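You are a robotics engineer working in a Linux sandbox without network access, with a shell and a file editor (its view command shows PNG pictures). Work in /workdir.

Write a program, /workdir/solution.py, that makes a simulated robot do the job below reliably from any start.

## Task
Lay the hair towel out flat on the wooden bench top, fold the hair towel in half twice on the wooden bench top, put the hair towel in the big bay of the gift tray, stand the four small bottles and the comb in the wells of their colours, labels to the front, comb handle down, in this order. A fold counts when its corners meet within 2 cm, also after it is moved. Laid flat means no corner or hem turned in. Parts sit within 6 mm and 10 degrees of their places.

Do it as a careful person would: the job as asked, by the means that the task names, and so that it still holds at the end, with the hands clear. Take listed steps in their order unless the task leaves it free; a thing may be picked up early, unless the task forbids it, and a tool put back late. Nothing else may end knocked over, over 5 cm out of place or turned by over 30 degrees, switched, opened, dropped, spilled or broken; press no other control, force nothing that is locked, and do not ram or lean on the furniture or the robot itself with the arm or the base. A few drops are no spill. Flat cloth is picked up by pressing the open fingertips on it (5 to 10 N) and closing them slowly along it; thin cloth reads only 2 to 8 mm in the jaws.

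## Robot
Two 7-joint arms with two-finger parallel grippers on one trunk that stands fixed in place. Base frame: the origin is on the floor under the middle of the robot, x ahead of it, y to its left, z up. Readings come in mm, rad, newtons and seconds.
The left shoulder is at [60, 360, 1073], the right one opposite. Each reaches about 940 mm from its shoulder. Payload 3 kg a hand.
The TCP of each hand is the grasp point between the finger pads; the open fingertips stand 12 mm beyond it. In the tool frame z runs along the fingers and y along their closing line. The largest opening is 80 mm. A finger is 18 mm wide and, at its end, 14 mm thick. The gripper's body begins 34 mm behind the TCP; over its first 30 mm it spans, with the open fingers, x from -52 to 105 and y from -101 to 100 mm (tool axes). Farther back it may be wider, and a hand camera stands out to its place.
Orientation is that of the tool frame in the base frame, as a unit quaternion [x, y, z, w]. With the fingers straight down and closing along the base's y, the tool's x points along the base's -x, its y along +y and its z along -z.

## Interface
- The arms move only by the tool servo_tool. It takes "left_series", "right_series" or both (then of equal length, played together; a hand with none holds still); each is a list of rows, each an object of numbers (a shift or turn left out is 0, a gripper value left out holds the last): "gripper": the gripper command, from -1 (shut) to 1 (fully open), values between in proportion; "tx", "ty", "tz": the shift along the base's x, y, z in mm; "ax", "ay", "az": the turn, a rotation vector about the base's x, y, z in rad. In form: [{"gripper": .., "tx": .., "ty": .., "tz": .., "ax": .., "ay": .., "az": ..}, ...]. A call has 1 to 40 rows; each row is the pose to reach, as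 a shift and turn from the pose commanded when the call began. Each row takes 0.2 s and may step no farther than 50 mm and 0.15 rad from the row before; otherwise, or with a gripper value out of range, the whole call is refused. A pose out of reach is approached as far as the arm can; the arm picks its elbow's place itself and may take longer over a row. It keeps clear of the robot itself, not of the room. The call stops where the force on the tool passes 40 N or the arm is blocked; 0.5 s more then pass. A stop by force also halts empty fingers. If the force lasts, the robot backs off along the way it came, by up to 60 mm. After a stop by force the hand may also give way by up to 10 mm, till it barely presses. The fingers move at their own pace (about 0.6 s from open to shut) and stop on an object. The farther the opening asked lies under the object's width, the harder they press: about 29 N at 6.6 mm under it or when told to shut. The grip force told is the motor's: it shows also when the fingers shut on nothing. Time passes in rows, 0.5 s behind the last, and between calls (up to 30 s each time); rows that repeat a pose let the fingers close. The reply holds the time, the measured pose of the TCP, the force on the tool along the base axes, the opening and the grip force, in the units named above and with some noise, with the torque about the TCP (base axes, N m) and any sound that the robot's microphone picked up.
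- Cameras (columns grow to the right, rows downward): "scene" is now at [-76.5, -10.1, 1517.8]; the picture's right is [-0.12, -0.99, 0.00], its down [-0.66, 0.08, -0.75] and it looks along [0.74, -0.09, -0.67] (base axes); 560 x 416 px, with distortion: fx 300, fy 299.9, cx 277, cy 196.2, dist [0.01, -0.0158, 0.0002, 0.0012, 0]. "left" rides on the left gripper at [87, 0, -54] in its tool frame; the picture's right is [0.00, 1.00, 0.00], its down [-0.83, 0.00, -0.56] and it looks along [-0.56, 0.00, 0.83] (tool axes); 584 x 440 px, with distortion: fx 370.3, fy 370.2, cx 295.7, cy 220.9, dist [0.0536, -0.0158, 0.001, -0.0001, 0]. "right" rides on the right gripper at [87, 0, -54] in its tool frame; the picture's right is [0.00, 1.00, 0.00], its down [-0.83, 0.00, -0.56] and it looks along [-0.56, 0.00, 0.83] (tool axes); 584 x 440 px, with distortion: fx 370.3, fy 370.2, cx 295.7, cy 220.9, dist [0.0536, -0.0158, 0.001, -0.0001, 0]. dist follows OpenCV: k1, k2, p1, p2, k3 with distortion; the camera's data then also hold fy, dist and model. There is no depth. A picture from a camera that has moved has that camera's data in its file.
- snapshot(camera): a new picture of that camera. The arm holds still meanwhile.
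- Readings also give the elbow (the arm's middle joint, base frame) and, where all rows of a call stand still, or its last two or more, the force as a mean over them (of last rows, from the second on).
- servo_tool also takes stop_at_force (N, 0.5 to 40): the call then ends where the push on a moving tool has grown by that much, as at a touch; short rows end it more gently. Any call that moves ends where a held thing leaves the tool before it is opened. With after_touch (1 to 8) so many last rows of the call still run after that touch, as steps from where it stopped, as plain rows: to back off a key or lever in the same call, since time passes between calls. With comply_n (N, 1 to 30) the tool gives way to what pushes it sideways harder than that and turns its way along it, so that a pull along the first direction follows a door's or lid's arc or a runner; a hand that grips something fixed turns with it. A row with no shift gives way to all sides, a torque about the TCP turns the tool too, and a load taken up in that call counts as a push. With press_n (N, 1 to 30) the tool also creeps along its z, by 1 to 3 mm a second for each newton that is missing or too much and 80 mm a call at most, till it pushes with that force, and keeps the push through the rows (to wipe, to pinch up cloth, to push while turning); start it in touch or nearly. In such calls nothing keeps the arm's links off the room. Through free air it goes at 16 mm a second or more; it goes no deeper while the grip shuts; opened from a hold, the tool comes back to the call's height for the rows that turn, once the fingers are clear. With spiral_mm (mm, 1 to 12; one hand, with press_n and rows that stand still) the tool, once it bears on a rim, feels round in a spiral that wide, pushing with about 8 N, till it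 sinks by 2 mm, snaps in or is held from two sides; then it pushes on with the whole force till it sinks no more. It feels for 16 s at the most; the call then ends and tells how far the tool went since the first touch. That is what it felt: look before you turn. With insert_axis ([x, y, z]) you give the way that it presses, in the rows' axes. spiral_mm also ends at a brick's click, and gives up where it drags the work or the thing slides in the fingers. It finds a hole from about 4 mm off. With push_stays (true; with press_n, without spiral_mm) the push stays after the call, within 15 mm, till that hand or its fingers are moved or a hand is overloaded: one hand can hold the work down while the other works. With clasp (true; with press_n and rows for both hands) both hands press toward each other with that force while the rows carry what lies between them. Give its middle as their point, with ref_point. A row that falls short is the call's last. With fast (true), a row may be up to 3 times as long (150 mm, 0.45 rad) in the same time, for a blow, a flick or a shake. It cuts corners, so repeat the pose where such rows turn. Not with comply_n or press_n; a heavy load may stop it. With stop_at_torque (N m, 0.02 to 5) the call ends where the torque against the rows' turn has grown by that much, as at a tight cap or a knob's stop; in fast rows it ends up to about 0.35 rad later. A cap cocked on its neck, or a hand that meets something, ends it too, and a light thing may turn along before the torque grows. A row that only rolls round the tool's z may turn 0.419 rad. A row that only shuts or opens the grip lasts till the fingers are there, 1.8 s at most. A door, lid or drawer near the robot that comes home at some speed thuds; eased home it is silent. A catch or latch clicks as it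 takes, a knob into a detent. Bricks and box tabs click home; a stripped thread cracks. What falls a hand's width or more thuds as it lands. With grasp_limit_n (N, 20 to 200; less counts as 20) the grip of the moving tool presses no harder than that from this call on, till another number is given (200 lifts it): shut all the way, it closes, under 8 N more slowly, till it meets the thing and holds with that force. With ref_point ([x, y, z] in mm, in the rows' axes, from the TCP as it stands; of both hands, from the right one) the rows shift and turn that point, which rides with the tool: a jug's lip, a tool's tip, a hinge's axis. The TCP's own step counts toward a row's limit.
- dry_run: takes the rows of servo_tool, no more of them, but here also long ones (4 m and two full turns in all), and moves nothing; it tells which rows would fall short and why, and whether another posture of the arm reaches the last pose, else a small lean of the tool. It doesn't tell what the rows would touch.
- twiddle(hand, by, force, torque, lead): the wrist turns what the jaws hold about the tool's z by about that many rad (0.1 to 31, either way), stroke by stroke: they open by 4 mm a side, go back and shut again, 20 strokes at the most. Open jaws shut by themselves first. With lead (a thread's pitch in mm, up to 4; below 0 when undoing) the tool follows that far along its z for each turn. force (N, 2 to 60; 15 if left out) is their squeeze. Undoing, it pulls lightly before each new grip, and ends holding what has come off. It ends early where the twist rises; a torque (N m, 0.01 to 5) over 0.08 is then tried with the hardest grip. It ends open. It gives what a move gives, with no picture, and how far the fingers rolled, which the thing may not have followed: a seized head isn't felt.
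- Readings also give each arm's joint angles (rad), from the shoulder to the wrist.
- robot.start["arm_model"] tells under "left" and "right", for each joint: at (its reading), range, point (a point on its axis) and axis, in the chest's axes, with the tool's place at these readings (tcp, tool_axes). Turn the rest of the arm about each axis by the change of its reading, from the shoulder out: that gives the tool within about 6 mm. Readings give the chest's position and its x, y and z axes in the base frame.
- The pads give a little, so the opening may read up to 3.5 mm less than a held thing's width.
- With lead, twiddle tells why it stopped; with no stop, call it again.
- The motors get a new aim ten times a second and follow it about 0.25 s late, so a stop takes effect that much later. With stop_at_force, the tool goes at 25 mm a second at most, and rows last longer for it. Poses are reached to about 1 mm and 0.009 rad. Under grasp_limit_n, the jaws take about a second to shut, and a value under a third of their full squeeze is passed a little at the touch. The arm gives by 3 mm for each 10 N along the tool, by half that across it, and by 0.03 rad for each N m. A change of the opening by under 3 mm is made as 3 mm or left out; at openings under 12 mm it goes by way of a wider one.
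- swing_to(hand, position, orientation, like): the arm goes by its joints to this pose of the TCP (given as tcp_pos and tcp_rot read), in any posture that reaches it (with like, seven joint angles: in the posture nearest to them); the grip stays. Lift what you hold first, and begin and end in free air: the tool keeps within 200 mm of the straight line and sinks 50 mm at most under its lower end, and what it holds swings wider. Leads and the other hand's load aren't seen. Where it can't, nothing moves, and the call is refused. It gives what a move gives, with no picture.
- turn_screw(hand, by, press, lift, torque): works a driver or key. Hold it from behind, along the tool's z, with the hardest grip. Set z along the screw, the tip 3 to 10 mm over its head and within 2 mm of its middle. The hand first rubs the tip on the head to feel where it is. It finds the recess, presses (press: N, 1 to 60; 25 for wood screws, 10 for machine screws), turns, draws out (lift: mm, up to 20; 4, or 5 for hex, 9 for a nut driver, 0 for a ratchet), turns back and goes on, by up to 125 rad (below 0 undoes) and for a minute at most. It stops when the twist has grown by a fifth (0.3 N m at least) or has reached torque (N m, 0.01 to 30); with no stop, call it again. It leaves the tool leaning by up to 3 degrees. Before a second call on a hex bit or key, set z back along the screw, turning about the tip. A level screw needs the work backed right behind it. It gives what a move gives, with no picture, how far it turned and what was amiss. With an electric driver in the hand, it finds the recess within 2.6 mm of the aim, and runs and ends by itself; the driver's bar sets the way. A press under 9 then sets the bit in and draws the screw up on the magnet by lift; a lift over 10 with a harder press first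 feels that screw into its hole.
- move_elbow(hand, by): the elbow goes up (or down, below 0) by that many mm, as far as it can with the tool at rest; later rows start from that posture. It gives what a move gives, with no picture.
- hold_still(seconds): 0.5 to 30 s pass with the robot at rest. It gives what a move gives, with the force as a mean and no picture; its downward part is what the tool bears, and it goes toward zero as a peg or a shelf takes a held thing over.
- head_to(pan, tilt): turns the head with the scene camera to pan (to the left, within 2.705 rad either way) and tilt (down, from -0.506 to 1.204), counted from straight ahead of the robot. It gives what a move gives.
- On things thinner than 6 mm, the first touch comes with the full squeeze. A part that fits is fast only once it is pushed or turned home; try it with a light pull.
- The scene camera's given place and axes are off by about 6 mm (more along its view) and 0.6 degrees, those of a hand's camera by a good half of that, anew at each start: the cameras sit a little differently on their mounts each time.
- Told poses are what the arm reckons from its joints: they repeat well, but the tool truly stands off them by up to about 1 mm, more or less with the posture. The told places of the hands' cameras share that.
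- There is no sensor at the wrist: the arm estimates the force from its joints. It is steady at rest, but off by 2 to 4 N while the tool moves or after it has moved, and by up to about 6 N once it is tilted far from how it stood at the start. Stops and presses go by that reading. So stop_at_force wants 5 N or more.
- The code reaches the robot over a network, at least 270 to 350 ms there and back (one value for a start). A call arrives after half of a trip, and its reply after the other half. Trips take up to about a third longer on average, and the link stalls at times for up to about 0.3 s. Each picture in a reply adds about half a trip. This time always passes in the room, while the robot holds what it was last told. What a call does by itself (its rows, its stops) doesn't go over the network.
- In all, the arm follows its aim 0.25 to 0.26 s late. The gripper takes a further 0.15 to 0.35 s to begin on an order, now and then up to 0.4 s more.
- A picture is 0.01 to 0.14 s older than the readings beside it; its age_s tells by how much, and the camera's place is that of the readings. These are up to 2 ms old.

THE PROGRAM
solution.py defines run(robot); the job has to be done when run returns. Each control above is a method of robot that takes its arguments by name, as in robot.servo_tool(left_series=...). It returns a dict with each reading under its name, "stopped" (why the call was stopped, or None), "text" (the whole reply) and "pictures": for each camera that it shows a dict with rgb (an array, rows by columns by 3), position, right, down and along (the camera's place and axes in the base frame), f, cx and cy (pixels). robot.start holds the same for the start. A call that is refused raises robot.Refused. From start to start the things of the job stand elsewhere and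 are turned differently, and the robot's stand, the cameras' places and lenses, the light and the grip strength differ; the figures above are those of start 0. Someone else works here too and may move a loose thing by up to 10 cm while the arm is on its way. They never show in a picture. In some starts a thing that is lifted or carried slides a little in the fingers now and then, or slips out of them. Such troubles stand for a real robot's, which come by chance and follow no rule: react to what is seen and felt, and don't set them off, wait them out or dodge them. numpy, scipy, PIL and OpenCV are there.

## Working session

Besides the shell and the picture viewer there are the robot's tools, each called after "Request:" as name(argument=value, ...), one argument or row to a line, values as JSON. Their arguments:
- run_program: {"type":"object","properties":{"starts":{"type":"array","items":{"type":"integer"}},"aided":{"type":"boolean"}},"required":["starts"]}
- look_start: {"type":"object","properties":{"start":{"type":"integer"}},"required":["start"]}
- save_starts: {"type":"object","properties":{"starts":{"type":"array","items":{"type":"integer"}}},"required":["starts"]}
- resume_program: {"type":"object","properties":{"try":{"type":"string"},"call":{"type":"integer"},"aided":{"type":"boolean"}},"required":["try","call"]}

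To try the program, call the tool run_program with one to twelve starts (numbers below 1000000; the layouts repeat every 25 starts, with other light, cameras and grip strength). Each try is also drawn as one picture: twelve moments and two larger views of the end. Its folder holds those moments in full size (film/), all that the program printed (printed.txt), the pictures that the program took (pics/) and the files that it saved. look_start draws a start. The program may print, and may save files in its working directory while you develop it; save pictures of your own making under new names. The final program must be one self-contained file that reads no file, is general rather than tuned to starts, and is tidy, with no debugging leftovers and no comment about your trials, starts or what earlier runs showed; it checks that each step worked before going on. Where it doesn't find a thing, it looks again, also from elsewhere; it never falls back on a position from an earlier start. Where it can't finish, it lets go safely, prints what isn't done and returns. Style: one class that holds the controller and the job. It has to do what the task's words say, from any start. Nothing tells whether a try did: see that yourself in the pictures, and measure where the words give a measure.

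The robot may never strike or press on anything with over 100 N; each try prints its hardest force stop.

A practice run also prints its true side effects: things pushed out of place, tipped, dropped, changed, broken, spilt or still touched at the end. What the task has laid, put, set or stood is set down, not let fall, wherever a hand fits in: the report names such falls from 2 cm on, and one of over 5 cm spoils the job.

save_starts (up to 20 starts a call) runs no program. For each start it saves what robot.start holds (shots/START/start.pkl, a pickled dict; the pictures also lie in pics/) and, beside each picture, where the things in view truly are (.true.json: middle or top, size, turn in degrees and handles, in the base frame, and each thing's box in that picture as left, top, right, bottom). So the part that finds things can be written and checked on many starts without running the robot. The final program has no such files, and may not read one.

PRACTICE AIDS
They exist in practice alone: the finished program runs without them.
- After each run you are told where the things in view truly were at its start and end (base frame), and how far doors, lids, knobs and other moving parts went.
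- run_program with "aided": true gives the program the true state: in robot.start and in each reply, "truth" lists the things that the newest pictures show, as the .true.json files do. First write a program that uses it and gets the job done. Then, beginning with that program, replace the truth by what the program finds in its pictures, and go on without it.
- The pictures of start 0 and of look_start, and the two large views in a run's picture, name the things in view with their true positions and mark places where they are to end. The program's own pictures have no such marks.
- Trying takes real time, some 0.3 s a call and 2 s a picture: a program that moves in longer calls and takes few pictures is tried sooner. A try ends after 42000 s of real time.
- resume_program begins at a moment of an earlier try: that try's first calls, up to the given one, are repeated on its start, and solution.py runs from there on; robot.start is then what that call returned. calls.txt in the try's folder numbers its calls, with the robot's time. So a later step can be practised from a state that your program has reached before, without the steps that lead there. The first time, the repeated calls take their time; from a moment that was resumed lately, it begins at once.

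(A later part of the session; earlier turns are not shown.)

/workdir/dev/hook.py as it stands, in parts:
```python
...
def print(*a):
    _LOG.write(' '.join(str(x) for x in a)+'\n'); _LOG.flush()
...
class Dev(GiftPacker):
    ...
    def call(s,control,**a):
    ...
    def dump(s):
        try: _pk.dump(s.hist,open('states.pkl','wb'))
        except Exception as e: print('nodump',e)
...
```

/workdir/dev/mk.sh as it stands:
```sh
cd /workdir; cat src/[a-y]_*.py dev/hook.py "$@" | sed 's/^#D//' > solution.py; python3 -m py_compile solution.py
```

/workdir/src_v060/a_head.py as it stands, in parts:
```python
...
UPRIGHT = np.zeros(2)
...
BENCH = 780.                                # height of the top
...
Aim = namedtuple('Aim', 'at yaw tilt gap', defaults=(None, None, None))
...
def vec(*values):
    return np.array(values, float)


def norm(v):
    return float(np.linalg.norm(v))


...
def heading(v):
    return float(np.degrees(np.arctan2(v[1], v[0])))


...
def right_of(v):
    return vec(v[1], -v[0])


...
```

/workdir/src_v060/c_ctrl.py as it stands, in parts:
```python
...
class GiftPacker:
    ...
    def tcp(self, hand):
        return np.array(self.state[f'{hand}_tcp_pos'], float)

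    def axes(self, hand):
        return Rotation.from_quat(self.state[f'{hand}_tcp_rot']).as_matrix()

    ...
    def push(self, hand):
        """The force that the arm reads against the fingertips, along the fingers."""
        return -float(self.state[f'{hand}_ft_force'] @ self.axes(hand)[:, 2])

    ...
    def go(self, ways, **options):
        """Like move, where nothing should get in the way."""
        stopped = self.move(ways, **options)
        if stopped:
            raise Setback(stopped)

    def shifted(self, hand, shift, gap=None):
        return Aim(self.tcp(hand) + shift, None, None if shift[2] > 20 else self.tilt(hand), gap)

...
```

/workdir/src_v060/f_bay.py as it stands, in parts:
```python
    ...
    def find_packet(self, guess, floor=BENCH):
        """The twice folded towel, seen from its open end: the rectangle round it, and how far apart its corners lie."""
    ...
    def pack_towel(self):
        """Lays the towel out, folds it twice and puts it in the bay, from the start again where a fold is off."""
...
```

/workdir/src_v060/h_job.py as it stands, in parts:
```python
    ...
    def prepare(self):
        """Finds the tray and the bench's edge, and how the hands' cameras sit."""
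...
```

```bash
cd /workdir && cat src/d_towel.py dev/hook.py; ls runs | tail -30
```

```text
    # ------------------------------------------------------------ seeing and holding the towel

    def survey(self, hand):
        """A picture of the free part of the bench and the towel's outline in it."""
        for x, y, distance in ((175, 290, 500.), (165, 150, 560.), (165, 400, 560.)):
            yaw = 0. if hand == 'left' else 35.
            self.go({hand: [self.shifted(hand, vec(0, 0, max(0., 950. - self.tcp(hand)[2]))),
                            self.viewpoint(self.spot(x, y), distance, yaw, 5.)]}, rest=1)
            picture = self.picture(hand)
            ring = towel_outline(picture, self.spot(-80, -260)[:2], self.spot(455, 720)[:2])
            if ring is not None:
                return picture, ring
        raise Setback('the towel is not to be seen')

    def close_up(self, hand, corner):
        """The corner as the hand that hovers over it sees it."""
        picture = self.picture(hand)
        ring = towel_outline(picture, corner.tip - 110, corner.tip + 110)
        if ring is not None:
            for seen in towel_corners(picture, ring):
                if norm(seen.tip - corner.tip) < 18 and seen.into @ corner.into > 0.85 and seen.flaw < 12:
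                    return seen
            seen = point_towards(ring, -corner.into, corner.tip)
            if norm(seen.tip - corner.tip) < 44 and seen.into @ corner.into > 0.5:
                return seen
        raise Setback('the corner is not where it was')

    def corner_pinch(self, hand, corner):
        """Fingers on either side of a corner's middle line, both tips level; None if out of reach."""
        at = vec(*(corner.tip + INSET * corner.into), BENCH + 24)
        yaw = wrap(heading(corner.into), MID_YAW[hand])
        if abs(yaw - MID_YAW[hand]) > 125:
            yaw = wrap(yaw, MID_YAW[hand], 180.)
        tilt = least_tilt(hand, at, yaw, corner.into, 14)
        return None if tilt is None or at[0] < self.front + 22 else Pinch(Aim(at, yaw, tilt, 52.), corner.into, UPRIGHT)

    def hem_pinch(self, hand, corner):
        """Next to a near corner, one finger stands on the cloth and the other pushes the hem up to it."""
        angle = wrap(heading(corner.into) + SIDE[hand] * 45)
        across, yaw = direction(angle), angle - SIDE[hand] * 90
        at = vec(*(corner.tip + 14 * across + HEM_INSET * direction(yaw)), BENCH + 20)
        usable = abs(angle) < 45 and at[0] > self.front + 34 and in_reach(hand, at, tool_axes(yaw, 3 * across))
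        return Pinch(Aim(at, yaw, 3 * across, 44.), across, across) if usable else None

    def take(self, corners, plan):
        """Looks closely at each hand's corner and pinches the cloth as `plan` has it; returns the corners."""
        pinches = {hand: plan(hand, corner) for hand, corner in corners.items()}
        if None in pinches.values():
            raise Setback('the corner is out of reach')
        self.go({hand: Aim(vec(*pinch.aim.at[:2], BENCH + 110), pinch.aim.yaw, None, 80.)
                 for hand, pinch in pinches.items()}, rest=1)
        corners = {hand: self.close_up(hand, corner) for hand, corner in corners.items()}
        for hand, corner in corners.items():
            pinch = plan(hand, corner) or pinches[hand]
            pinches[hand] = pinch._replace(aim=pinch.aim._replace(yaw=wrap(pinch.aim.yaw, self.yaw(hand), 180.)))
        self.pinch(pinches)
        return corners

    def pinch(self, pinches):
        """Presses the open fingertips on the cloth, shuts them slowly along it and lifts it a little."""
        self.go({hand: aim._replace(at=aim.at + (0, 0, 40)) for hand, (aim, _, _) in pinches.items()}, rest=4)
        # The force is estimated from the joints, and may read a few newtons in free air.
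        press = 7. + float(np.clip(np.mean([self.push(hand) for hand in pinches]), -1, 5))
        self.go({hand: pinch.aim for hand, pinch in pinches.items()})
#D        info = ['press %.1f' % press]
        for _ in range(4):
            self.call('servo_tool', **{f'{hand}_series': [{'tz': 0.}] * 4 for hand in pinches}, press_n=press)
#D            info += ['%s %.1f/%.1f' % (hand[0], self.tcp(hand)[2] - 792, self.push(hand)) for hand in pinches]
            if min(map(self.push, pinches)) > press - 2:
                break
        series = {}
        for hand, (aim, cloth, drift) in pinches.items():
            gaps = [*np.linspace(aim.gap, 14., int((aim.gap - 14) / 7) + 1), 0., 0., 0., 0.]
            series[f'{hand}_series'] = [{'gripper': gap / 40. - 1, 'tx': drift[0] * (aim.gap - gap) / 2,
                                         'ty': drift[1] * (aim.gap - gap) / 2} for gap in gaps]
            self.cloth[hand] = wrap(heading(cloth) - aim.yaw)
        if self.call('servo_tool', **series, press_n=press, grasp_limit_n=60.)['stopped']:
            self.call('servo_tool', **{key: [{'gripper': -1.}] * 4 for key in series}, press_n=press)
#D        print('   PINCH', *info, '->', *['%s %.1f/%.1f w%.1f q3 %.2f' % (hand[0], self.tcp(hand)[2] - 792, self.push(hand), self.gap(hand), self.state[hand + '_joint angles'][2]) for hand in pinches])
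        self.go({hand: self.shifted(hand, vec(*(12 * pinch.cloth), 45)) for hand, pinch in pinches.items()}, step=25.)
        self.check_hold(*pinches)

    def check_hold(self, *hands):
        for hand in hands:
            if not 1.2 < self.gap(hand) < 30:
                raise Setback(f'the {hand} hand has no hold on the cloth')

    def trailing(self, hand, angle):
        """The yaw at which the held cloth leaves the fingers in a given direction."""
        yaw = wrap(angle - self.cloth[hand], MID_YAW[hand])
        return float(np.clip(yaw, MID_YAW[hand] - 135, MID_YAW[hand] + 135))

    def let_go(self, *hands):
        """Opens the fingers and lifts them off, away from the cloth, so that its edge unrolls outward."""
        away = {hand: -direction(self.yaw(hand) + self.cloth.pop(hand)) for hand in hands}
        self.go({hand: [self.shifted(hand, vec(0, 0, 0), 44.)] * 5
                 + [Aim(self.tcp(hand) + vec(*(reach * away[hand]), rise))
                    for reach, rise in ((15, 5), (28, 25), (28, 90))] for hand in hands})

    def put_down(self):
        """Lays whatever cloth is still held on the free part of the bench, and clears the view."""
        self.cloth = {hand: angle for hand, angle in self.cloth.items() if self.gap(hand) > 1.2}
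        if self.cloth:
            half = min(norm(self.tcp('left') - self.tcp('right')) / 2, 150.)
            if len(self.cloth) == 1:
                self.park(*set(HANDS) - set(self.cloth))
                half = 20.
            # The right hand stays as near to the tray as its reach needs.
            middle = np.clip(60 + half - self.lane, 120 + half, 270) if 'right' in self.cloth else 270
            self.move({hand: [Aim(self.spot(x, middle + SIDE[hand] * half, z), -SIDE[hand] * 60.)
                              for x, z in ((55, 370), (230, 50))] for hand in self.cloth}, step=30.)
            self.let_go(*self.cloth)
        self.park('right')

    # ------------------------------------------------------------ laying the towel out

    def fetch(self, ring):
        """Lifts the towel off the tray, by a point well inside its outline and clear of the tray's walls."""
        grid = np.mgrid[self.front + 30:self.front + 345:8, ring[:, 1].min():ring[:, 1].max():8].reshape(2, -1).T
        walls = placed(self.tray, tray_edges()[:, 0])[:, :2]
        at = max(grid, key=lambda at: min(cv2.pointPolygonTest(ring[::5].astype(np.float32), tuple(at), True),
                                          np.linalg.norm(walls - at, axis=1).min() - 25))
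        self.park('left')
        self.go({'right': Aim(vec(*at, CLEAR + 50), 0., None, 52.)})
        self.go({'right': Aim(vec(*at, BENCH + 90))})
        self.move({'right': Aim(vec(*at, BENCH + 20))}, step=5., stop_at_force=5.)
        self.pinch({'right': Pinch(Aim(self.tcp('right'), 0., self.tilt('right'), 52.), UPRIGHT, UPRIGHT)})
        self.go({'right': Aim(vec(self.front + 125, at[1], BENCH + 470))}, step=30.)

    def drag_out(self, hand):
        """Hangs the towel from one hand and draws it out along the bench, its lowest point last."""
        def place(x, along, z):
            return self.spot(x, 310 + SIDE[hand] * along, z)

        yaw = self.trailing(hand, -SIDE[hand] * 90.)
        halfway = vec(*(self.tcp(hand) + place(125, -100, 0))[:2] / 2, BENCH + 340)
        self.go({hand: [Aim(halfway), Aim(place(95, -240, 520), yaw)]}, step=35., rest=3)
        self.go({hand: [Aim(place(*p)) for p in ((100, -210, 488), (115, -100, 435), (140, 50, 310),
                                                 (165, 190, 160), (175, 270, 70))]}, step=30.)
        self.check_hold(hand)

    def drape(self, middle, span, end, slant=None):
        """Spreads the towel between the hands, hangs it before the bench and draws it `end` far over the edge.

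        With a slant, the cloth leaves the hands that far turned and `span` is only the most it may give.
        """
        def pair(x, half, z):
            return {hand: Aim(vec(self.front + x, middle + SIDE[hand] * half, BENCH + z),
                              self.trailing(hand, -SIDE[hand] * slant) if slant else -SIDE[hand] * 90.)
                    for hand in HANDS}

        half = span / 2
        if slant:
            half = min(span, norm((self.tcp('left') - self.tcp('right'))[:2]) + 20) / 2 - 25
            self.go(pair(85, half, 330), step=35.)
            self.move(pair(85, span / 2 + 15, 330), step=10., stop_at_force=5.)
            half = (self.tcp('left')[1] - self.tcp('right')[1]) / 2 - 6
        else:
            self.go(pair(85, half - 5, 330), step=35.)
        self.check_hold(*HANDS)
        self.go(pair(-45, half, 310), step=30., rest=3)
        way = [pair(x, half, z) for x, z in ((-45, 180), (45, 140), (end - 90, 70), (end, 42 if slant else 26))]
        self.go({hand: [aims[hand] for aims in way] for hand in HANDS}, step=30.)
        self.check_hold(*HANDS)

    def flat_corners(self, picture, ring):
        """The near and the far corners, by hand, if the towel lies flat and squarely where it can be folded."""
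        corners = [corner for corner in towel_corners(picture, ring) if corner.flaw < 8][:4]
        if len(corners) < 4 or area(ring) < 0.95 * LONG * SHORT:
            return None
        corners.sort(key=lambda corner: corner.tip[0])
        near, far = (dict(zip(HANDS, sorted(corners[k:k + 2], key=lambda corner: -corner.tip[1]))) for k in (0, 2))
        misfit = [norm(far[hand].tip - near[hand].tip) - SHORT for hand in HANDS]
        misfit += [norm(ends['left'].tip - ends['right'].tip) - LONG for ends in (near, far)]
        misfit += [0.7 * (norm(far['left'].tip - near['right'].tip) - norm(far['right'].tip - near['left'].tip))]
        handy = (all(self.hem_pinch(hand, near[hand]) and far[hand].tip[0] < self.front + 365 for hand in HANDS)
                 and max(self.lane + 38, self.towel_right() - 35) < far['right'].tip[1] < self.towel_right() + 35)
        return (near, far) if handy and max(map(abs, misfit)) < 15 else None

    def near_hem(self, ring, corners):
        """The two ends of a long hem that lies bare and flat on the robot's side, or None."""
        for ends in combinations([corner for corner in corners if corner.flaw < 5], 2):
            right, left = sorted(ends, key=lambda corner: corner.tip[1])
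            if bare_hem(ring, right, left) and self.hem_pinch('left', left) and self.hem_pinch('right', right):
                return {'left': left, 'right': right}
        return None

    def top_hem(self, picture, corners, held=None):
        """The two ends of a long hem that lies on top of the rest and that the hands can pinch, or None."""
        hems = []
        for first, other in permutations(corners + ([held] if held else []), 2):
            hem = other.tip - first.tip
            right, left = (first, other) if hem[1] > 0 else (other, first)
            if (first.flaw < 8 and -45 < norm(hem) - LONG < 30 and abs(hem[1]) > 260
                    and 0.45 < first.into @ unit(hem) < 0.9 and other.into @ hem < 0
                    and self.corner_pinch('left', left) and (right is held or self.corner_pinch('right', right))
                    and hem_clarity(picture, first.tip, other.tip) > 0.05):
                hems.append((right is not held, first.flaw + min(other.flaw, 20), len(hems), left, right))
        return dict(zip(HANDS, min(hems)[3:])) if hems else None

    def towel_right(self):
        """y of the flat towel's right edge: in reach of the left hand, with room for its fingers beside the tray."""
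        return max(self.lane + 48., -60.)

    def lay_roughly(self, ends):
        self.take(ends, self.corner_pinch)
        self.drape(self.towel_right() + LONG / 2, LONG - 1.4 * INSET, SHORT - 5, 135.)
        self.let_go(*HANDS)

    def lay_neatly(self, ends):
        self.take(ends, self.hem_pinch)
        self.drape(self.towel_right() + LONG / 2, LONG - 2 * HEM_INSET, SHORT + 7)
        self.cloth = {hand: -SIDE[hand] * 90. for hand in HANDS}
        self.let_go(*HANDS)

    def open_by_diagonal(self, corner):
        """From one corner, finds the opposite one and lays the towel doubled between the two."""
        self.take({'left': corner}, self.corner_pinch)
        self.drag_out('left')
        picture, ring = self.survey('right')
        held = self.tcp('left')[:2]
        ring_right = ring[ring[:, 1] < held[1]]
        free = ring_right[np.argmax(np.linalg.norm(ring_right - held, axis=1))] if len(ring_right) else held
        if norm(free - held) < 410:
            self.let_go('left')
            return
        self.take({'right': point_towards(ring, unit(free - held))}, self.corner_pinch)
        self.drape(self.lane + 290., np.hypot(LONG, SHORT) - 2 * INSET, 275., 90.)
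        self.let_go('left')
        picture, ring = self.survey('left')
        into = direction(self.yaw('right') + self.cloth['right'])
        held = Corner(self.tcp('right')[:2] - INSET * into, into, 0., np.inf)
        corners = [corner for corner in towel_corners(picture, ring) if norm(corner.tip - held.tip) > 150]
        ends = self.top_hem(picture, corners, held)
        if ends and ends['right'] is held:
            self.lay_roughly({'left': ends['left']})
        else:
            self.let_go('right')

    def lay_flat(self):
        """Works on the towel until it lies flat; returns its near and its far corners."""
        failed = []
        for _ in range(30):
            ends = None
            try:
                self.put_down()
                picture, ring = self.survey('left')
                if flat := self.flat_corners(picture, ring):
                    return flat
                corners = towel_corners(picture, ring)
                corners += [point_towards(ring, direction(angle)) for angle in (135., 90., 180., -90.)]
                corners = [corner for corner in corners if sum(norm(corner.tip - tip) < 25 for tip in failed) < 2
                           and (corner.tip + INSET * corner.into)[1] > self.lane + 42]
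                if ring[:, 1].mean() < self.lane + 40:
                    self.fetch(ring)
                elif ends := self.near_hem(ring, corners):
                    self.lay_neatly(ends)
                elif ends := self.top_hem(picture, corners):
                    self.lay_roughly(ends)
                else:
                    corners = [corner for corner in corners if self.corner_pinch('left', corner)]
                    if not corners:
                        failed.clear()
                        raise Setback('no corner of the towel is in reach')
                    ends = {'left': min(corners, key=lambda corner: min(corner.flaw, 30) + corner.tip[0] / 40)}
                    self.open_by_diagonal(ends['left'])
                    failed.clear()
            except Setback as setback:
                print(f'Laying the towel out: {setback}.')
                failed += [corner.tip for corner in (ends or {}).values()]
        raise Setback('the towel could not be laid flat')

import time as _time, sys as _sys, copy as _copy, pickle as _pk
_LOG=open('log.txt','w')
def print(*a):
    _LOG.write(' '.join(str(x) for x in a)+'\n'); _LOG.flush()
np.set_printoptions(precision=1,suppress=True)
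def _f(x):
    if isinstance(x,Corner): return '<%d,%d %d a%d f%.1f>'%(*x.tip,heading(x.into),x.angle,x.flaw)
    if isinstance(x,dict): return '{'+' '.join('%s:%s'%(str(k)[:5],_f(v)) for k,v in x.items() if k not in('rgb',))+'}' if 'rgb' not in x else 'pic'
    if isinstance(x,np.ndarray): return str(np.round(x,1).tolist()) if x.size<7 else 'arr'
    if isinstance(x,(list,tuple)): return '['+' '.join(_f(v) for v in x)+']'
    if isinstance(x,(float,np.floating)): return '%.2f'%x
    return str(x)
class Dev(GiftPacker):
    n=0; seen={}; hist=[]; twisted={}
    def call(s,control,**a):
        r=GiftPacker.call(s,control,**a); s.n+=1
        for t in r.get('truth',[]): s.seen[t['name']]=t
        if r.get('stopped'): print('   #%d stopped'%s.n,r['stopped'][:110])
        for l in r['text'].split('\n'):
            if 'out of reach' in l or 'sound' in l.lower() or 'thud' in l: print('   #%d'%s.n,l[:170])
        s.hist.append((r.get('t'),r.get('left_tcp_pos'),_copy.deepcopy({k:(tuple(v) if isinstance(v,Pose) else v) for k,v in s.__dict__.items() if k not in('robot','state','hist','last','settled','failed','todo','rng','armed')})))
        for h in HANDS:
            q=s.state[h+'_joint angles']; tw=abs(q[2])>1
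            if tw!=s.twisted.get(h,False): s.twisted[h]=tw; print('   #%d twist'%s.n,h,control,q,s.state[h+'_tcp_pos'],s.state[h+'_elbow'])
        if control=='swing_to': print('   #%d swing'%s.n,r['text'][:200].replace('\n',' '))
        if s.n%5==0: s.dump()
        return r
    def picture(s,camera):
        s.last=GiftPacker.picture(s,camera); return s.last
    def keep(s,name,**k):
        p={a:b for a,b in s.last.items() if a not in PALETTE}; p['rgb']=cv2.imencode('.png',p['rgb'])[1]
        _pk.dump(dict(pic=p,truth=s.seen,**k),open('%s_%03d.pk'%(name,s.n),'wb'))
    def dump(s):
        try: _pk.dump(s.hist,open('states.pkl','wb'))
        except Exception as e: print('nodump',e)
    def restore(s):
        import glob
        st=s.robot.start
        if st['t']<0.01: return False
        for f in sorted(glob.glob('/workdir/runs/*/states.pkl'))[::-1]:
            try: H=_pk.load(open(f,'rb'))
            except Exception: continue
            for t,p,d in H:
                if t is not None and abs(t-st['t'])<0.06 and p is not None and norm(np.subtract(p,st['left_tcp_pos']))<0.6:
                    s.__dict__.update(d); print('restored',f,s.n)
                    s.tray=Pose(*d['tray']) if d.get('tray') else standing((705,d['lane']-105,780),0) if d.get('lane') else None
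                    s.mount={h:m if len(m)==6 else np.insert(m,3,(0,0)) for h,m in s.mount.items()}
                    return True
        return False
    def tr(s,item):
        t=s.seen.get({'shampoo':'mini shampoo','conditioner':'mini conditioner','serum':'hair serum'}.get(item.name,item.name))
        return '' if not t else '| T %s z%s y%s t%s'%(t['centre'][:2],t['foot_top_z'][0],t['yaw'],t['tilt'])
    def tw(s):
        t=s.seen.get('hair towel')
        if not t: return ''
        c=np.array(t['own_corners']); m=max(norm(p[:2]-q[:2]) for p in c for q in c)
        return '%s %.2f'%(c.astype(int).tolist(),t['lies_open'])+(' MAX %.1f'%m if m<80 else '')
def _wrap(name):
    f=getattr(GiftPacker,name)
    def g(s,*a,**k):
        r=None
        try:
            r=f(s,*a,**k); return r
        except Setback as e:
            r='!! '+str(e)[:60]; raise
        finally:
            print('#%d t%.0f %s %s -> %s | w %.1f %.1f |'%(s.n,s.state['t'],name,_f(a) if name not in ('pinch','turn_over','flat_corners','near_hem','fold_once','fold_twice','transfer') else '',_f(r),s.gap('left'),s.gap('right')),s.tw() if name in TW else '')
    setattr(Dev,name,g)
TW='fetch survey pinch drag_out drape turn_over let_go fold_once fold_twice slide lay_in_bay find_packet'.split()
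for _n in TW+'close_up top_hem near_hem flat_corners measure_tray transfer'.split():
    if hasattr(GiftPacker,_n): _wrap(_n)
def _which(robot):
    import pickle,glob
    for f in glob.glob('/workdir/shots/*/start.pkl'):
        d=pickle.load(open(f,'rb'))
        if d['left_tcp_pos']==list(robot.start['left_tcp_pos']): return int(f.split('/')[-2])

_fp=Dev.find_packet
def _fp2(s,g,floor=BENCH):
    try: return _fp(s,g,floor)
    finally: s.keep('packet',guess=tuple(g),floor=floor)
Dev.find_packet=_fp2
058_start1003
058_start1007
058_start1009
058_start1011
059_start1003
059_start1007
059_start1008
059_start1009
059_start1010
059_start1011
059_start612
059_start617
059_start619
059_start621
060_start1000
060_start1003
060_start1007
060_start612
061_start1012
061_start1013
061_start1014
061_start1015
061_start1016
061_start1017
061_start1018
061_start1019
061_start1020
061_start1021
061_start1022
061_start1024
```

```bash
cd /workdir && ls runs/061_start1013 && cat runs/061_start1013/printed.txt | cut -c1-900 | head -40; grep -n "corner" -r runs/061_start1013/*.txt | cut -c1-600 | head; tail -5 runs/061_start1013/calls.txt; sed -n 1,110p src/a_head.py
```

```text
calls.txt
film
film.png
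pics
printed.txt
solution.py
Done.
329 761.1 s servo_tool
330 761.5 s snapshot
331 763.7 s hold_still
332 765.4 s servo_tool
333 769.8 s servo_tool
"""Fold a hair towel into a gift tray and stand four bottles and a comb in the tray's wells.

Lengths are in mm and angles in degrees, in the robot's base frame. A tool orientation is a
yaw about the vertical and a tilt: the horizontal direction in which the fingers lean, scaled
by the angle of the lean.
"""
from collections import namedtuple
from functools import lru_cache
from itertools import combinations, permutations, product

import cv2
import numpy as np
from scipy.ndimage import (black_tophat, gaussian_filter, gaussian_filter1d, map_coordinates, maximum_filter,
                           maximum_filter1d)
from scipy.optimize import least_squares
from scipy.spatial.transform import Rotation

# Robot
HANDS = ('left', 'right')
SIDE = {'left': 1, 'right': -1}
SHOULDER = {'left': np.array([60., 360., 1073.]), 'right': np.array([60., -360., 1073.])}
MID_YAW = {'left': -60., 'right': 60.}      # middle of the wrist's range of turn
FINGERS_DOWN = np.diag([-1., 1., -1.])
CAMERA_AT = np.array([87., 0., -54.])       # hand camera in the tool frame
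CAMERA_ALONG = np.array([-0.5615, 0., 0.8275])
UPRIGHT = np.zeros(2)
# Boxes round one half (y > 0) of the gripper, in the tool frame; a finger's y counts from its pad.
FINGER = np.array([[(-9, 0, -8), (9, 14, 12)], [(-11, 0, -34), (11, 26, -8)]], float)
PALM = np.array([[(-25, 0, -100), (25, 101, -34)], [(-52, 0, -100), (0, 23, -34)], [(66, 0, -75), (105, 18, -41)],
                 [(0, 0, -100), (90, 12, -58)], [(-55, 0, -260), (55, 95, -100)]], float)

# Bench and towel
BENCH = 780.                                # height of the top
WOOD = (0.04, -0.15)                        # its colour, as colours() gives it in neutral light
LONG, SHORT = 418., 290.
INSET = 35.                                 # a corner is pinched this far from its tip
HEM_INSET = 30.                             # a hem is pinched this far from its ends
STAGGER = 9.                                # the first fold is set off by this; the second takes it up
OVERHANG = 28.                              # of the folded towel over the bench's edge, to be gripped there
# Letting go of a folded edge, row by row: the gap, how far the hand has gone on, and how far up.
HEM_RELEASE = [(gap, gap / 2 - 2, 0) for gap in (16, 16, 24, 32, 40, 48, 56, 60, 60, 60, 60)] + [(60, 28, 30)]
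END_RELEASE = [(16, 4, 0)] * 4 + [(80, on, 0) for on in (16, 28, 36, 36, 36, 36)] + [(80, 36, 30)]

Aim = namedtuple('Aim', 'at yaw tilt gap', defaults=(None, None, None))
Corner = namedtuple('Corner', 'tip into angle flaw')
Box = namedtuple('Box', 'middle along length width')
Pinch = namedtuple('Pinch', 'aim cloth drift')
Pose = namedtuple('Pose', 'at axes')
Band = namedtuple('Band', 'low high depth width colour offset', defaults=(0.,))
Well = namedtuple('Well', 'y depth width squareness colour')
Item = namedtuple('Item', 'name squareness bands label holds well shown', defaults=((-1, 999),))
Grips = namedtuple('Grips', 'at axes width cost')
Transfer = namedtuple('Transfer', 'cost item grip width goal')

# The tray's frame: origin on the bench under its middle, x towards the wells.
TRAY = np.array([335., 210., 36.])
BAY = np.array([-37.5, 0., 4.])               # middle of the floor of the big bay
WELL_X, WELL_RIM = 128.8, 28.
BOARD, HOLDER = 8., 26.                     # heights of the board and of the holder on it in which the comb is kept

# An item's frame: origin in the middle of its foot, z along it, x out of its label or flat side.
SHAMPOO = Item('shampoo', 2.65, (Band(0, 88.3, 23, 37, 'green'), Band(88.3, 105, 22.6, 36.6, 'tan')), 'tan',
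               (78, 86, 96), Well(75.9, 28, 42, 2.8, 'green'))
CONDITIONER = Item('conditioner', 2.65, (Band(0, 88.3, 23, 37, 'orange'), Band(88.3, 105, 22.6, 36.6, 'teal')), 'teal',
                   (78, 86, 96), Well(26.9, 28, 42, 2.8, 'orange'))
OIL = Item('hair oil', 2., (Band(0, 27, 28, 28, 'glass'), Band(27, 53, 28, 28, 'white'),
                            Band(53, 62, 28, 28, 'amber'), Band(68, 83, 18, 18, 'black')), None,
           (55, 79), Well(-17.1, 32.5, 32.5, 2., 'glass'))
SERUM = Item('serum', 2., (Band(0, 27.5, 20, 20, 'purple'), Band(27.5, 52.5, 20, 20, 'white'),
                           Band(52.5, 73.5, 20, 20, 'purple'), Band(73.5, 91, 18, 18, 'black')), None,
             (64, 85), Well(-51.9, 24, 24, 2., 'purple'))
COMB = Item('comb', 12., (Band(0, 51, 6, 18, 'teal'), Band(55, 133, 3.2, 16.6, 'teal', 7.3),
                          Band(51, 135, 6, 8, 'teal', -5)), None,
            (112, 124), Well(-86.1, 22, 9.5, 12., 'teal'))
ITEMS = (SERUM, OIL, SHAMPOO, CONDITIONER, COMB)
CLEAR = 925.                                # nothing that the job handles stands taller than this
FOUND = 0.2                                 # a fit of less merit is doubtful
SURE = 0.4                                  # a fit of this merit needs no rival
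TRAY_SUPPORT = 0.42                         # the least share of the tray's edges that a fit must find
STOP_COST = 35.                             # of putting an item down on the way, in degrees of awkwardness
PRINT_SPAN = 104.                           # the round labels bear their print twice, each this wide

# Ranges of the three values of colours(), the brightness counted from that of the wood.
PALETTE = {'green': ((-9, -0.3), (-9, -0.35), (-9, 9)), 'orange': ((0.42, 9), (-9, -0.3), (-9, 9)),
           'teal': ((-9, -0.36), (-0.08, 9), (-9, 9)), 'purple': ((-0.06, 0.13), (0.16, 9), (-1.3, 9)),
           'white': ((-0.04, 0.04), (-0.06, 0.1), (-0.5, 9)), 'black': ((-0.1, 0.1), (-0.15, 0.15), (-9, -1.35)),
           'amber': ((0.17, 0.42), (-1.2, -0.42), (-1.5, -0.4)), 'glass': ((0.05, 0.42), (-1.2, -0.2), (-1.5, -0.4)),
           'tan': ((0.09, 0.16), (-0.5, -0.26), (-1., 9)), 'card': ((0.15, 0.3), (-0.6, -0.22), (-9, 9)),
           'wood': ((0., 0.08), (-0.2, -0.1), (-0.7, 9))}


# ---------------------------------------------------------------- geometry

def vec(*values):
    return np.array(values, float)


def norm(v):
    return float(np.linalg.norm(v))


def unit(v):
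    return np.asarray(v, float) / norm(v)


def heading(v):
    return float(np.degrees(np.arctan2(v[1], v[0])))


def direction(angle):
```

```bash
cd /workdir && cat > dev/r7.py <<'EOF'
def stat(j,tag):
    j.call('snapshot',camera='scene')
    c=np.array(j.seen['hair towel']['own_corners'])
    f=max(norm(p[:2]-q[:2]) for p in c for q in c); s=max(norm(p-q) for p in c for q in c)
    a=j.tray.axes
    print('RES n%d %s flat %.1f space %.1f'%(j.n,tag,f,s),[[round(float(v),1) for v in (p-j.tray.at)@a] for p in c])
def pat(j,inward,side,force):
    a=j.tray.axes[:2,0]
    p=j.last_packet
    at=p.middle-(p.length/2-inward)*p.along+(p.width/2-side)*right_of(p.along)
    j.go({'right':[Aim(vec(*at,BENCH+110),heading(p.along),UPRIGHT,0.),Aim(vec(*at,BENCH+50),tilt=UPRIGHT)]},rest=3)
    off=float(np.clip(j.push('right'),-1,5))
    j.go({'right':Aim(vec(*at,BENCH+34),tilt=UPRIGHT)},step=8.)
    for _ in range(2): j.call('servo_tool',right_series=[{'tz':0.}]*5,press_n=force+off)
    print('   pressed',j.tcp('right')[2]-792,j.push('right'))
    j.go({'right':[j.shifted('right',vec(0,0,15)),j.shifted('right',vec(0,0,110))]},step=15.)
_fp3=Dev.find_packet
def _fp4(s,g,floor=BENCH):
    r=_fp3(s,g,floor); s.last_packet=r[0]; return r
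Dev.find_packet=_fp4
def run(robot):
    j=Dev(robot)
    for t in robot.start.get('truth',[]): j.seen[t['name']]=t
    try:
        j.prepare()
        j.pack_towel()
        j.dump()
        stat(j,'packed')
        j.call('hold_still',seconds=5.); stat(j,'waited')
        pat(j,20,14,8.); stat(j,'pat 20 14')
        j.call('hold_still',seconds=8.); stat(j,'waited')
        pat(j,10,10,15.); stat(j,'pat 10 10')
        j.call('hold_still',seconds=8.); stat(j,'waited')
        j.find_packet(j.last_packet,BENCH+4)
    finally: j.dump()
EOF
sed -i "s/'last','settled'/'last','last_packet','settled'/" dev/hook.py
sh dev/mk.sh dev/r7.py && echo ok
```

```text
ok
```

Request:
run_program(
  starts=[1013,1014,1015,1017,1018,1021],
  aided=true,
)

```text
start 1013: the program ran to its end; ended at 485 s after 188 calls; force stops 0; side effects: none; picture: runs/062_start1013/film.png
truly, at the start (base frame, mm): hair towel middle [658.0, 52.0, 803.0], its own corners [[772.0, 98.0, 783.0], [638.0, 38.0, 785.0], [567.0, 146.0, 784.0], [727.0, -64.0, 784.0]], 24% lying open; wooden bench top top [770.0, -150.0, 780.0], turned -90.0 degrees; big bay of the gift tray top [667.0, -240.0, 784.0], turned -90.0 degrees; mini shampoo middle [763.0, -448.0, 833.0], turned -107.0 degrees; mini conditioner middle [628.0, -495.0, 841.0], turned -105.0 degrees; hair oil middle [604.0, -593.0, 821.0], turned -2.0 degrees; hair serum middle [568.0, -515.0, 833.0], turned -90.0 degrees; comb middle [568.0, -459.0, 855.0], turned -90.0 degrees; gift tray middle [705.0, -240.0, 798.0], turned -90.0 degrees; kit board middle [600.0, -455.0, 795.0], turned -90.0 degrees; lab beaker middle [995.0, 225.0, 827.0], turned -180.0 degrees
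truly, at the end (base frame, mm): hair towel middle [668.0, -243.0, 796.0], its own corners [[574.0, -311.0, 805.0], [569.0, -311.0, 787.0], [559.0, -307.0, 792.0], [562.0, -310.0, 800.0]], 26% lying open; wooden bench top top [770.0, -150.0, 780.0], turned -90.0 degrees; big bay of the gift tray top [667.0, -240.0, 784.0], turned -90.0 degrees; mini shampoo middle [763.0, -448.0, 833.0], turned -107.0 degrees; mini conditioner middle [628.0, -495.0, 841.0], turned -105.0 degrees; hair oil middle [604.0, -593.0, 821.0], turned -2.0 degrees; hair serum middle [568.0, -515.0, 833.0], turned -90.0 degrees; comb middle [568.0, -459.0, 855.0], turned -90.0 degrees; gift tray middle [705.0, -240.0, 798.0], turned -90.0 degrees; kit board middle [600.0, -455.0, 795.0], turned -90.0 degrees
truly, parts that move: flip lid turns from 0 (shut) to 165 (open) degrees: 0 at the start, 0 to 0 on the way, 0 at the end; kitchen scale tare button slides from 0 (shut) to 2 (open) mm: -0 at the start, -0 to -0 on the way, -0 at the end

start 1014: the program ran to its end; ended at 407 s after 157 calls; force stops 0; side effects: none; picture: runs/062_start1014/film.png
truly, at the start (base frame, mm): hair towel middle [720.0, 21.0, 810.0], its own corners [[825.0, 66.0, 783.0], [696.0, -3.0, 784.0], [613.0, 92.0, 784.0], [845.0, -1.0, 783.0]], 19% lying open; wooden bench top top [770.0, -250.0, 780.0], turned -90.0 degrees; big bay of the gift tray top [667.0, -340.0, 784.0], turned -90.0 degrees; mini shampoo middle [583.0, -699.0, 833.0], turned 94.0 degrees; mini conditioner middle [628.0, -595.0, 841.0], turned -105.0 degrees; hair oil middle [658.0, -494.0, 829.0], turned -117.0 degrees; hair serum middle [568.0, -615.0, 833.0], turned -90.0 degrees; comb middle [568.0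, -559.0, 855.0], turned -90.0 degrees
truly, at the end (base frame, mm): hair towel middle [669.0, -343.0, 796.0], its own corners [[560.0, -405.0, 794.0], [558.0, -407.0, 801.0], [570.0, -406.0, 805.0], [569.0, -410.0, 788.0]], 26% lying open; wooden bench top top [770.0, -250.0, 780.0], turned -90.0 degrees; big bay of the gift tray top [667.0, -340.0, 784.0], turned -90.0 degrees; mini conditioner middle [628.0, -595.0, 841.0], turned -105.0 degrees; hair oil middle [658.0, -494.0, 829.0], turned -117.0 degrees; comb middle [568.0, -559.0, 855.0], turned -90.0 degrees; gift tray middle [705.0, -340.0, 798.0], turned -90.0 degrees; kit board middle [600.0, -555.0, 795.0], turned -90.0 degrees
truly, parts that move: flip lid turns from 0 (shut) to 165 (open) degrees: 0 at the start, 0 to 0 on the way, 0 at the end; flip lid turns from 0 (shut) to 165 (open) degrees: 0 at the start, 0 to 0 on the way, 0 at the end; flip lid turns from 0 (shut) to 165 (open) degrees: 0 at the start, 0 to 0 on the way, 0 at the end; kitchen scale tare button slides from 0 (shut) to 2 (open) mm: -0 at the start, -0 to -0 on the way, -0 at the end

start 1015: the program ran to its end; ended at 1180 s after 438 calls; force stops 0; side effects: none; picture: runs/062_start1015/film.png
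truly, at the start (base frame, mm): hair towel middle [699.0, 66.0, 808.0], its own corners [[813.0, 77.0, 783.0], [681.0, 40.0, 783.0], [641.0, 178.0, 783.0], [701.0, -11.0, 784.0]], 20% lying open; wooden bench top top [770.0, -150.0, 780.0], turned -90.0 degrees; big bay of the gift tray top [667.0, -240.0, 784.0], turned -90.0 degrees; mini shampoo middle [621.0, -594.0, 833.0], turned -147.0 degrees; mini conditioner middle [628.0, -495.0, 841.0], turned -105.0 degrees; hair oil middle [722.0, -413.0, 821.0], turned 44.0 degrees; hair serum middle [568.0, -515.0, 833.0], turned -90.0 degrees; comb middle [568.0, -459.0, 855.0], turned -90.0 degrees; kit board middle [600.0, -455.0, 795.0], turned -90.0 degrees; gift tray middle [705.0, -240.0, 798.0], turned -90.0 degrees
truly, at the end (base frame, mm): hair towel middle [667.0, -242.0, 797.0], its own corners [[562.0, -307.0, 800.0], [556.0, -300.0, 790.0], [568.0, -305.0, 787.0], [567.0, -309.0, 808.0]], 26% lying open; wooden bench top top [770.0, -150.0, 780.0], turned -90.0 degrees; big bay of the gift tray top [667.0, -240.0, 784.0], turned -90.0 degrees; mini conditioner middle [628.0, -495.0, 841.0], turned -105.0 degrees; hair oil middle [722.0, -413.0, 821.0], turned 44.0 degrees; comb middle [568.0, -459.0, 855.0], turned -90.0 degrees; gift tray middle [705.0, -240.0, 798.0], turned -90.0 degrees; kit board middle [600.0, -455.0, 795.0], turned -90.0 degrees
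truly, parts that move: flip lid turns from 0 (shut) to 165 (open) degrees: 0 at the start, 0 to 0 on the way, 0 at the end; kitchen scale tare button slides from 0 (shut) to 2 (open) mm: -0 at the start, -0 to -0 on the way, -0 at the end

start 1017: the program ran to its end; ended at 769 s after 289 calls; force stops 0; side effects: none; picture: runs/062_start1017/film.png
truly, at the start (base frame, mm): hair towel middle [742.0, 141.0, 809.0], its own corners [[845.0, 187.0, 783.0], [717.0, 118.0, 785.0], [635.0, 212.0, 784.0], [866.0, 125.0, 784.0]], 19% lying open; wooden bench top top [770.0, -150.0, 780.0], turned -90.0 degrees; big bay of the gift tray top [667.0, -240.0, 784.0], turned -90.0 degrees; mini shampoo middle [731.0, -459.0, 833.0], turned -55.0 degrees; mini conditioner middle [628.0, -495.0, 841.0], turned -105.0 degrees; hair oil middle [651.0, -669.0, 821.0], turned 50.0 degrees; hair serum middle [568.0, -515.0, 833.0], turned -90.0 degrees; comb middle [568.0, -459.0, 855.0], turned -90.0 degrees; kit board middle [600.0, -455.0, 795.0], turned -90.0 degrees; gift tray middle [705.0, -240.0, 798.0], turned -90.0 degrees
truly, at the end (base frame, mm): hair towel middle [668.0, -243.0, 796.0], its own corners [[572.0, -308.0, 787.0], [567.0, -308.0, 805.0], [560.0, -309.0, 800.0], [560.0, -305.0, 794.0]], 26% lying open; wooden bench top top [770.0, -150.0, 780.0], turned -90.0 degrees; big bay of the gift tray top [667.0, -240.0, 784.0], turned -90.0 degrees; mini shampoo middle [731.0, -459.0, 833.0], turned -55.0 degrees; mini conditioner middle [628.0, -495.0, 841.0], turned -105.0 degrees; hair oil middle [651.0, -669.0, 821.0], turned 50.0 degrees; hair serum middle [568.0, -515.0, 833.0], turned -90.0 degrees; comb middle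 [568.0, -459.0, 855.0], turned -90.0 degrees; gift tray middle [705.0, -240.0, 798.0], turned -90.0 degrees; kit board middle [600.0, -455.0, 795.0], turned -90.0 degrees
truly, parts that move: flip lid turns from 0 (shut) to 165 (open) degrees: 0 at the start, 0 to 0 on the way, 0 at the end; kitchen scale tare button slides from 0 (shut) to 2 (open) mm: -0 at the start, -0 to -0 on the way, -0 at the end

start 1018: the program ran to its end; ended at 401 s after 154 calls; force stops 0; side effects: none; picture: runs/062_start1018/film.png
truly, at the start (base frame, mm): hair towel middle [622.0, 26.0, 808.0], its own corners [[739.0, 37.0, 783.0], [599.0, 4.0, 783.0], [558.0, 138.0, 783.0], [627.0, -63.0, 783.0]], 22% lying open; wooden bench top top [770.0, -200.0, 780.0], turned -90.0 degrees; big bay of the gift tray top [667.0, -290.0, 784.0], turned -90.0 degrees; mini shampoo middle [606.0, -461.0, 841.0], turned 112.0 degrees; mini conditioner middle [628.0, -545.0, 841.0], turned -105.0 degrees; hair oil middle [735.0, -446.0, 821.0], turned -96.0 degrees; hair serum middle [568.0, -565.0, 833.0], turned -90.0 degrees; comb middle [568.0, -509.0, 855.0], turned -90.0 degrees; kit board middle [600.0, -505.0, 795.0], turned -90.0 degrees; gift tray middle [705.0, -290.0, 798.0], turned -90.0 degrees
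truly, at the end (base frame, mm): hair towel middle [667.0, -292.0, 796.0], its own corners [[559.0, -351.0, 792.0], [561.0, -358.0, 800.0], [568.0, -358.0, 805.0], [569.0, -360.0, 788.0]], 26% lying open; wooden bench top top [770.0, -200.0, 780.0], turned -90.0 degrees; big bay of the gift tray top [667.0, -290.0, 784.0], turned -90.0 degrees; mini shampoo middle [606.0, -461.0, 841.0], turned 112.0 degrees; mini conditioner middle [628.0, -545.0, 841.0], turned -105.0 degrees; hair oil middle [735.0, -446.0, 821.0], turned -96.0 degrees; comb middle [568.0, -509.0, 855.0], turned -90.0 degrees; gift tray middle [705.0, -290.0, 798.0], turned -90.0 degrees; kit board middle [600.0, -505.0, 795.0], turned -90.0 degrees
truly, parts that move: flip lid turns from 0 (shut) to 165 (open) degrees: 0 at the start, 0 to 0 on the way, 0 at the end; kitchen scale tare button slides from 0 (shut) to 2 (open) mm: -0 at the start, -0 to -0 on the way, -0 at the end

start 1021: the program ran to its end; ended at 1359 s after 500 calls; force stops 0; side effects: none; picture: runs/062_start1021/film.png
truly, at the start (base frame, mm): hair towel middle [658.0, 131.0, 809.0], its own corners [[762.0, 179.0, 783.0], [632.0, 108.0, 784.0], [552.0, 203.0, 784.0], [780.0, 105.0, 784.0]], 19% lying open; wooden bench top top [770.0, -150.0, 780.0], turned -90.0 degrees; big bay of the gift tray top [667.0, -240.0, 784.0], turned -90.0 degrees; mini shampoo middle [739.0, -452.0, 833.0], turned 20.0 degrees; mini conditioner middle [622.0, -493.0, 841.0], turned -107.0 degrees; hair oil middle [593.0, -609.0, 821.0], turned -153.0 degrees; hair serum middle [561.0, -511.0, 833.0], turned -92.0 degrees; comb middle [563.0, -454.0, 855.0], turned -92.0 degrees; kit board middle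 [595.0, -452.0, 795.0], turned -92.0 degrees; gift tray middle [705.0, -240.0, 798.0], turned -90.0 degrees
truly, at the end (base frame, mm): hair towel middle [665.0, -243.0, 796.0], its own corners [[557.0, -304.0, 792.0], [554.0, -306.0, 801.0], [565.0, -306.0, 806.0], [566.0, -310.0, 789.0]], 26% lying open; wooden bench top top [770.0, -150.0, 780.0], turned -90.0 degrees; big bay of the gift tray top [667.0, -240.0, 784.0], turned -90.0 degrees; mini shampoo middle [739.0, -452.0, 833.0], turned 20.0 degrees; mini conditioner middle [622.0, -493.0, 841.0], turned -107.0 degrees; hair oil middle [593.0, -609.0, 821.0], turned -153.0 degrees; hair serum middle [561.0, -511.0, 833.0], turned -92.0 degrees; comb middle [563.0, -454.0, 855.0], turned -92.0 degrees; gift tray middle [705.0, -240.0, 798.0], turned -90.0 degrees; kit board middle [595.0, -452.0, 795.0], turned -92.0 degrees
truly, parts that move: flip lid turns from 0 (shut) to 165 (open) degrees: 0 at the start, 0 to 0 on the way, 0 at the end; flip lid turns from 0 (shut) to 165 (open) degrees: 0 at the start, 0 to 0 on the way, 0 at the end; flip lid turns from 0 (shut) to 165 (open) degrees: 0 at the start, 0 to 0 on the way, 0 at the end; kitchen scale tare button slides from 0 (shut) to 2 (open) mm: -0 at the start, -0 to -0 on the way, -0 at the end
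```

```bash
cd /workdir && for d in runs/062_*; do echo $d; grep -E "^RES|pressed|Folding|Laying" $d/log.txt | cut -c1-220; done
```

```text
runs/062_start1013
RES n168 packed flat 16.3 space 24.3 [[-129.3, -69.4, 29.0], [-136.3, -71.4, 7.0], [-145.3, -66.4, 11.0], [-144.3, -71.4, 21.0]]
RES n170 waited flat 16.3 space 24.3 [[-129.3, -69.4, 29.0], [-136.3, -71.4, 7.0], [-145.3, -66.4, 11.0], [-144.3, -71.4, 21.0]]
   pressed 15.100000000000023 7.699990204084898
RES n176 pat 20 14 flat 16.3 space 21.5 [[-130.3, -69.4, 25.0], [-135.3, -71.4, 7.0], [-146.3, -66.4, 11.0], [-144.3, -70.4, 21.0]]
RES n178 waited flat 16.3 space 21.5 [[-130.3, -69.4, 25.0], [-135.3, -71.4, 7.0], [-146.3, -66.4, 11.0], [-144.3, -70.4, 21.0]]
   pressed 13.200000000000045 14.025589252513946
RES n184 pat 10 10 flat 15.5 space 20.2 [[-130.3, -70.4, 25.0], [-135.3, -70.4, 7.0], [-145.3, -66.4, 12.0], [-142.3, -69.4, 20.0]]
RES n186 waited flat 15.5 space 20.2 [[-130.3, -70.4, 25.0], [-135.3, -70.4, 7.0], [-145.3, -66.4, 12.0], [-142.3, -69.4, 20.0]]
runs/062_start1014
RES n137 packed flat 14.3 space 18.0 [[-144.5, -65.5, 15.0], [-146.5, -68.5, 21.0], [-132.5, -65.4, 25.0], [-135.5, -70.4, 8.0]]
RES n139 waited flat 14.3 space 18.0 [[-144.5, -65.5, 15.0], [-146.5, -68.5, 21.0], [-132.5, -65.4, 25.0], [-135.5, -70.4, 8.0]]
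   pressed 16.100000000000023 8.509216958164041
RES n145 pat 20 14 flat 13.2 space 17.8 [[-144.5, -65.5, 14.0], [-146.5, -67.5, 21.0], [-133.5, -65.4, 25.0], [-135.5, -70.4, 8.0]]
RES n147 waited flat 13.2 space 17.8 [[-144.5, -65.5, 14.0], [-146.5, -67.5, 21.0], [-133.5, -65.4, 25.0], [-135.5, -70.4, 8.0]]
   pressed 14.399999999999977 15.204316276091173
RES n153 pat 10 10 flat 12.0 space 17.5 [[-144.5, -65.5, 14.0], [-146.5, -67.5, 21.0], [-134.5, -66.4, 25.0], [-135.5, -70.4, 8.0]]
RES n155 waited flat 12.0 space 17.5 [[-144.5, -65.5, 14.0], [-146.5, -67.5, 21.0], [-134.5, -66.4, 25.0], [-135.5, -70.4, 8.0]]
runs/062_start1015
Laying the towel out: the corner is not where it was.
Laying the towel out: the corner is not where it was.
Folding the towel: the corners have moved apart.
RES n418 packed flat 14.8 space 24.1 [[-143.4, -65.6, 22.0], [-150.4, -59.6, 10.0], [-138.4, -64.6, 7.0], [-137.4, -66.6, 29.0]]
RES n420 waited flat 14.8 space 24.1 [[-143.4, -65.6, 22.0], [-150.4, -59.6, 10.0], [-138.4, -64.6, 7.0], [-137.4, -66.6, 29.0]]
   pressed 15.399999999999977 7.202018648755118
RES n426 pat 20 14 flat 13.6 space 23.4 [[-143.4, -66.6, 21.0], [-149.4, -59.6, 10.0], [-138.4, -64.6, 7.0], [-138.4, -67.6, 29.0]]
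RES n428 waited flat 13.6 space 23.4 [[-143.4, -66.6, 21.0], [-149.4, -59.6, 10.0], [-138.4, -64.6, 7.0], [-138.4, -67.6, 29.0]]
   pressed 12.799999999999955 15.1130002359462
RES n434 pat 10 10 flat 14.2 space 22.9 [[-143.4, -66.6, 20.0], [-149.4, -59.6, 10.0], [-137.4, -64.6, 7.0], [-138.4, -68.6, 28.0]]
RES n436 waited flat 14.2 space 22.9 [[-143.4, -66.6, 20.0], [-149.4, -59.6, 10.0], [-137.4, -64.6, 7.0], [-138.4, -68.6, 28.0]]
runs/062_start1017
Folding the towel: the corners do not meet.
RES n269 packed flat 11.4 space 20.2 [[-134.4, -67.2, 7.0], [-136.4, -65.2, 27.0], [-144.4, -67.2, 20.0], [-145.4, -64.2, 14.0]]
RES n271 waited flat 11.4 space 20.2 [[-134.4, -67.2, 7.0], [-136.4, -65.2, 27.0], [-144.4, -67.2, 20.0], [-145.4, -64.2, 14.0]]
   pressed 16.299999999999955 8.900469256035326
RES n277 pat 20 14 flat 12.4 space 19.4 [[-133.4, -67.2, 7.0], [-137.4, -66.2, 26.0], [-144.4, -67.2, 20.0], [-145.4, -64.2, 14.0]]
RES n279 waited flat 12.4 space 19.4 [[-133.4, -67.2, 7.0], [-137.4, -66.2, 26.0], [-144.4, -67.2, 20.0], [-145.4, -64.2, 14.0]]
   pressed 14.0 14.312062347772061
RES n285 pat 10 10 flat 12.4 space 18.7 [[-132.4, -67.2, 7.0], [-137.4, -67.2, 25.0], [-144.4, -68.2, 20.0], [-144.4, -64.2, 14.0]]
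RES n287 waited flat 12.4 space 18.7 [[-132.4, -67.2, 7.0], [-137.4, -67.2, 25.0], [-144.4, -68.2, 20.0], [-144.4, -64.2, 14.0]]
runs/062_start1018
RES n134 packed flat 13.6 space 17.7 [[-147.4, -61.2, 12.0], [-145.4, -67.2, 21.0], [-137.4, -65.2, 26.0], [-136.4, -69.2, 9.0]]
RES n136 waited flat 13.6 space 17.7 [[-147.4, -61.2, 12.0], [-145.4, -67.2, 21.0], [-137.4, -65.2, 26.0], [-136.4, -69.2, 9.0]]
   pressed 16.399999999999977 7.400961691233563
RES n142 pat 20 14 flat 13.6 space 17.9 [[-147.4, -61.2, 12.0], [-145.4, -67.2, 21.0], [-137.4, -66.2, 26.0], [-136.4, -69.2, 9.0]]
RES n144 waited flat 13.6 space 17.9 [[-147.4, -61.2, 12.0], [-145.4, -67.2, 21.0], [-137.4, -66.2, 26.0], [-136.4, -69.2, 9.0]]
   pressed 14.100000000000023 15.100840061062586
RES n150 pat 10 10 flat 13.5 space 17.3 [[-146.4, -60.2, 12.0], [-144.4, -67.2, 20.0], [-137.4, -67.2, 25.0], [-136.4, -69.2, 8.0]]
RES n152 waited flat 13.5 space 17.3 [[-146.4, -60.2, 12.0], [-144.4, -67.2, 20.0], [-137.4, -67.2, 25.0], [-136.4, -69.2, 8.0]]
runs/062_start1021
Folding the towel: the corners do not meet.
Laying the towel out: the corner is not where it was.
Laying the towel out: the corner is not where it was.
Folding the towel: the corners do not meet.
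RES n480 packed flat 13.2 space 18.6 [[-149.2, -61.9, 12.0], [-151.2, -64.9, 22.0], [-138.2, -62.9, 27.0], [-140.2, -68.9, 10.0]]
RES n482 waited flat 13.2 space 18.6 [[-149.2, -61.9, 12.0], [-151.2, -64.9, 22.0], [-138.2, -62.9, 27.0], [-140.2, -68.9, 10.0]]
   pressed 15.600000000000023 8.30858282534509
RES n488 pat 20 14 flat 12.6 space 17.7 [[-148.2, -61.9, 12.0], [-151.2, -64.9, 21.0], [-139.2, -63.9, 26.0], [-139.2, -68.9, 9.0]]
RES n490 waited flat 12.6 space 17.7 [[-148.2, -61.9, 12.0], [-151.2, -64.9, 21.0], [-139.2, -63.9, 26.0], [-139.2, -68.9, 9.0]]
   pressed 13.899999999999977 14.922789220124967
RES n496 pat 10 10 flat 12.6 space 17.5 [[-147.2, -62.9, 12.0], [-150.2, -64.9, 21.0], [-139.2, -64.9, 26.0], [-138.2, -68.9, 9.0]]
RES n498 waited flat 12.6 space 17.5 [[-147.2, -62.9, 12.0], [-150.2, -64.9, 21.0], [-139.2, -64.9, 26.0], [-138.2, -68.9, 9.0]]
```

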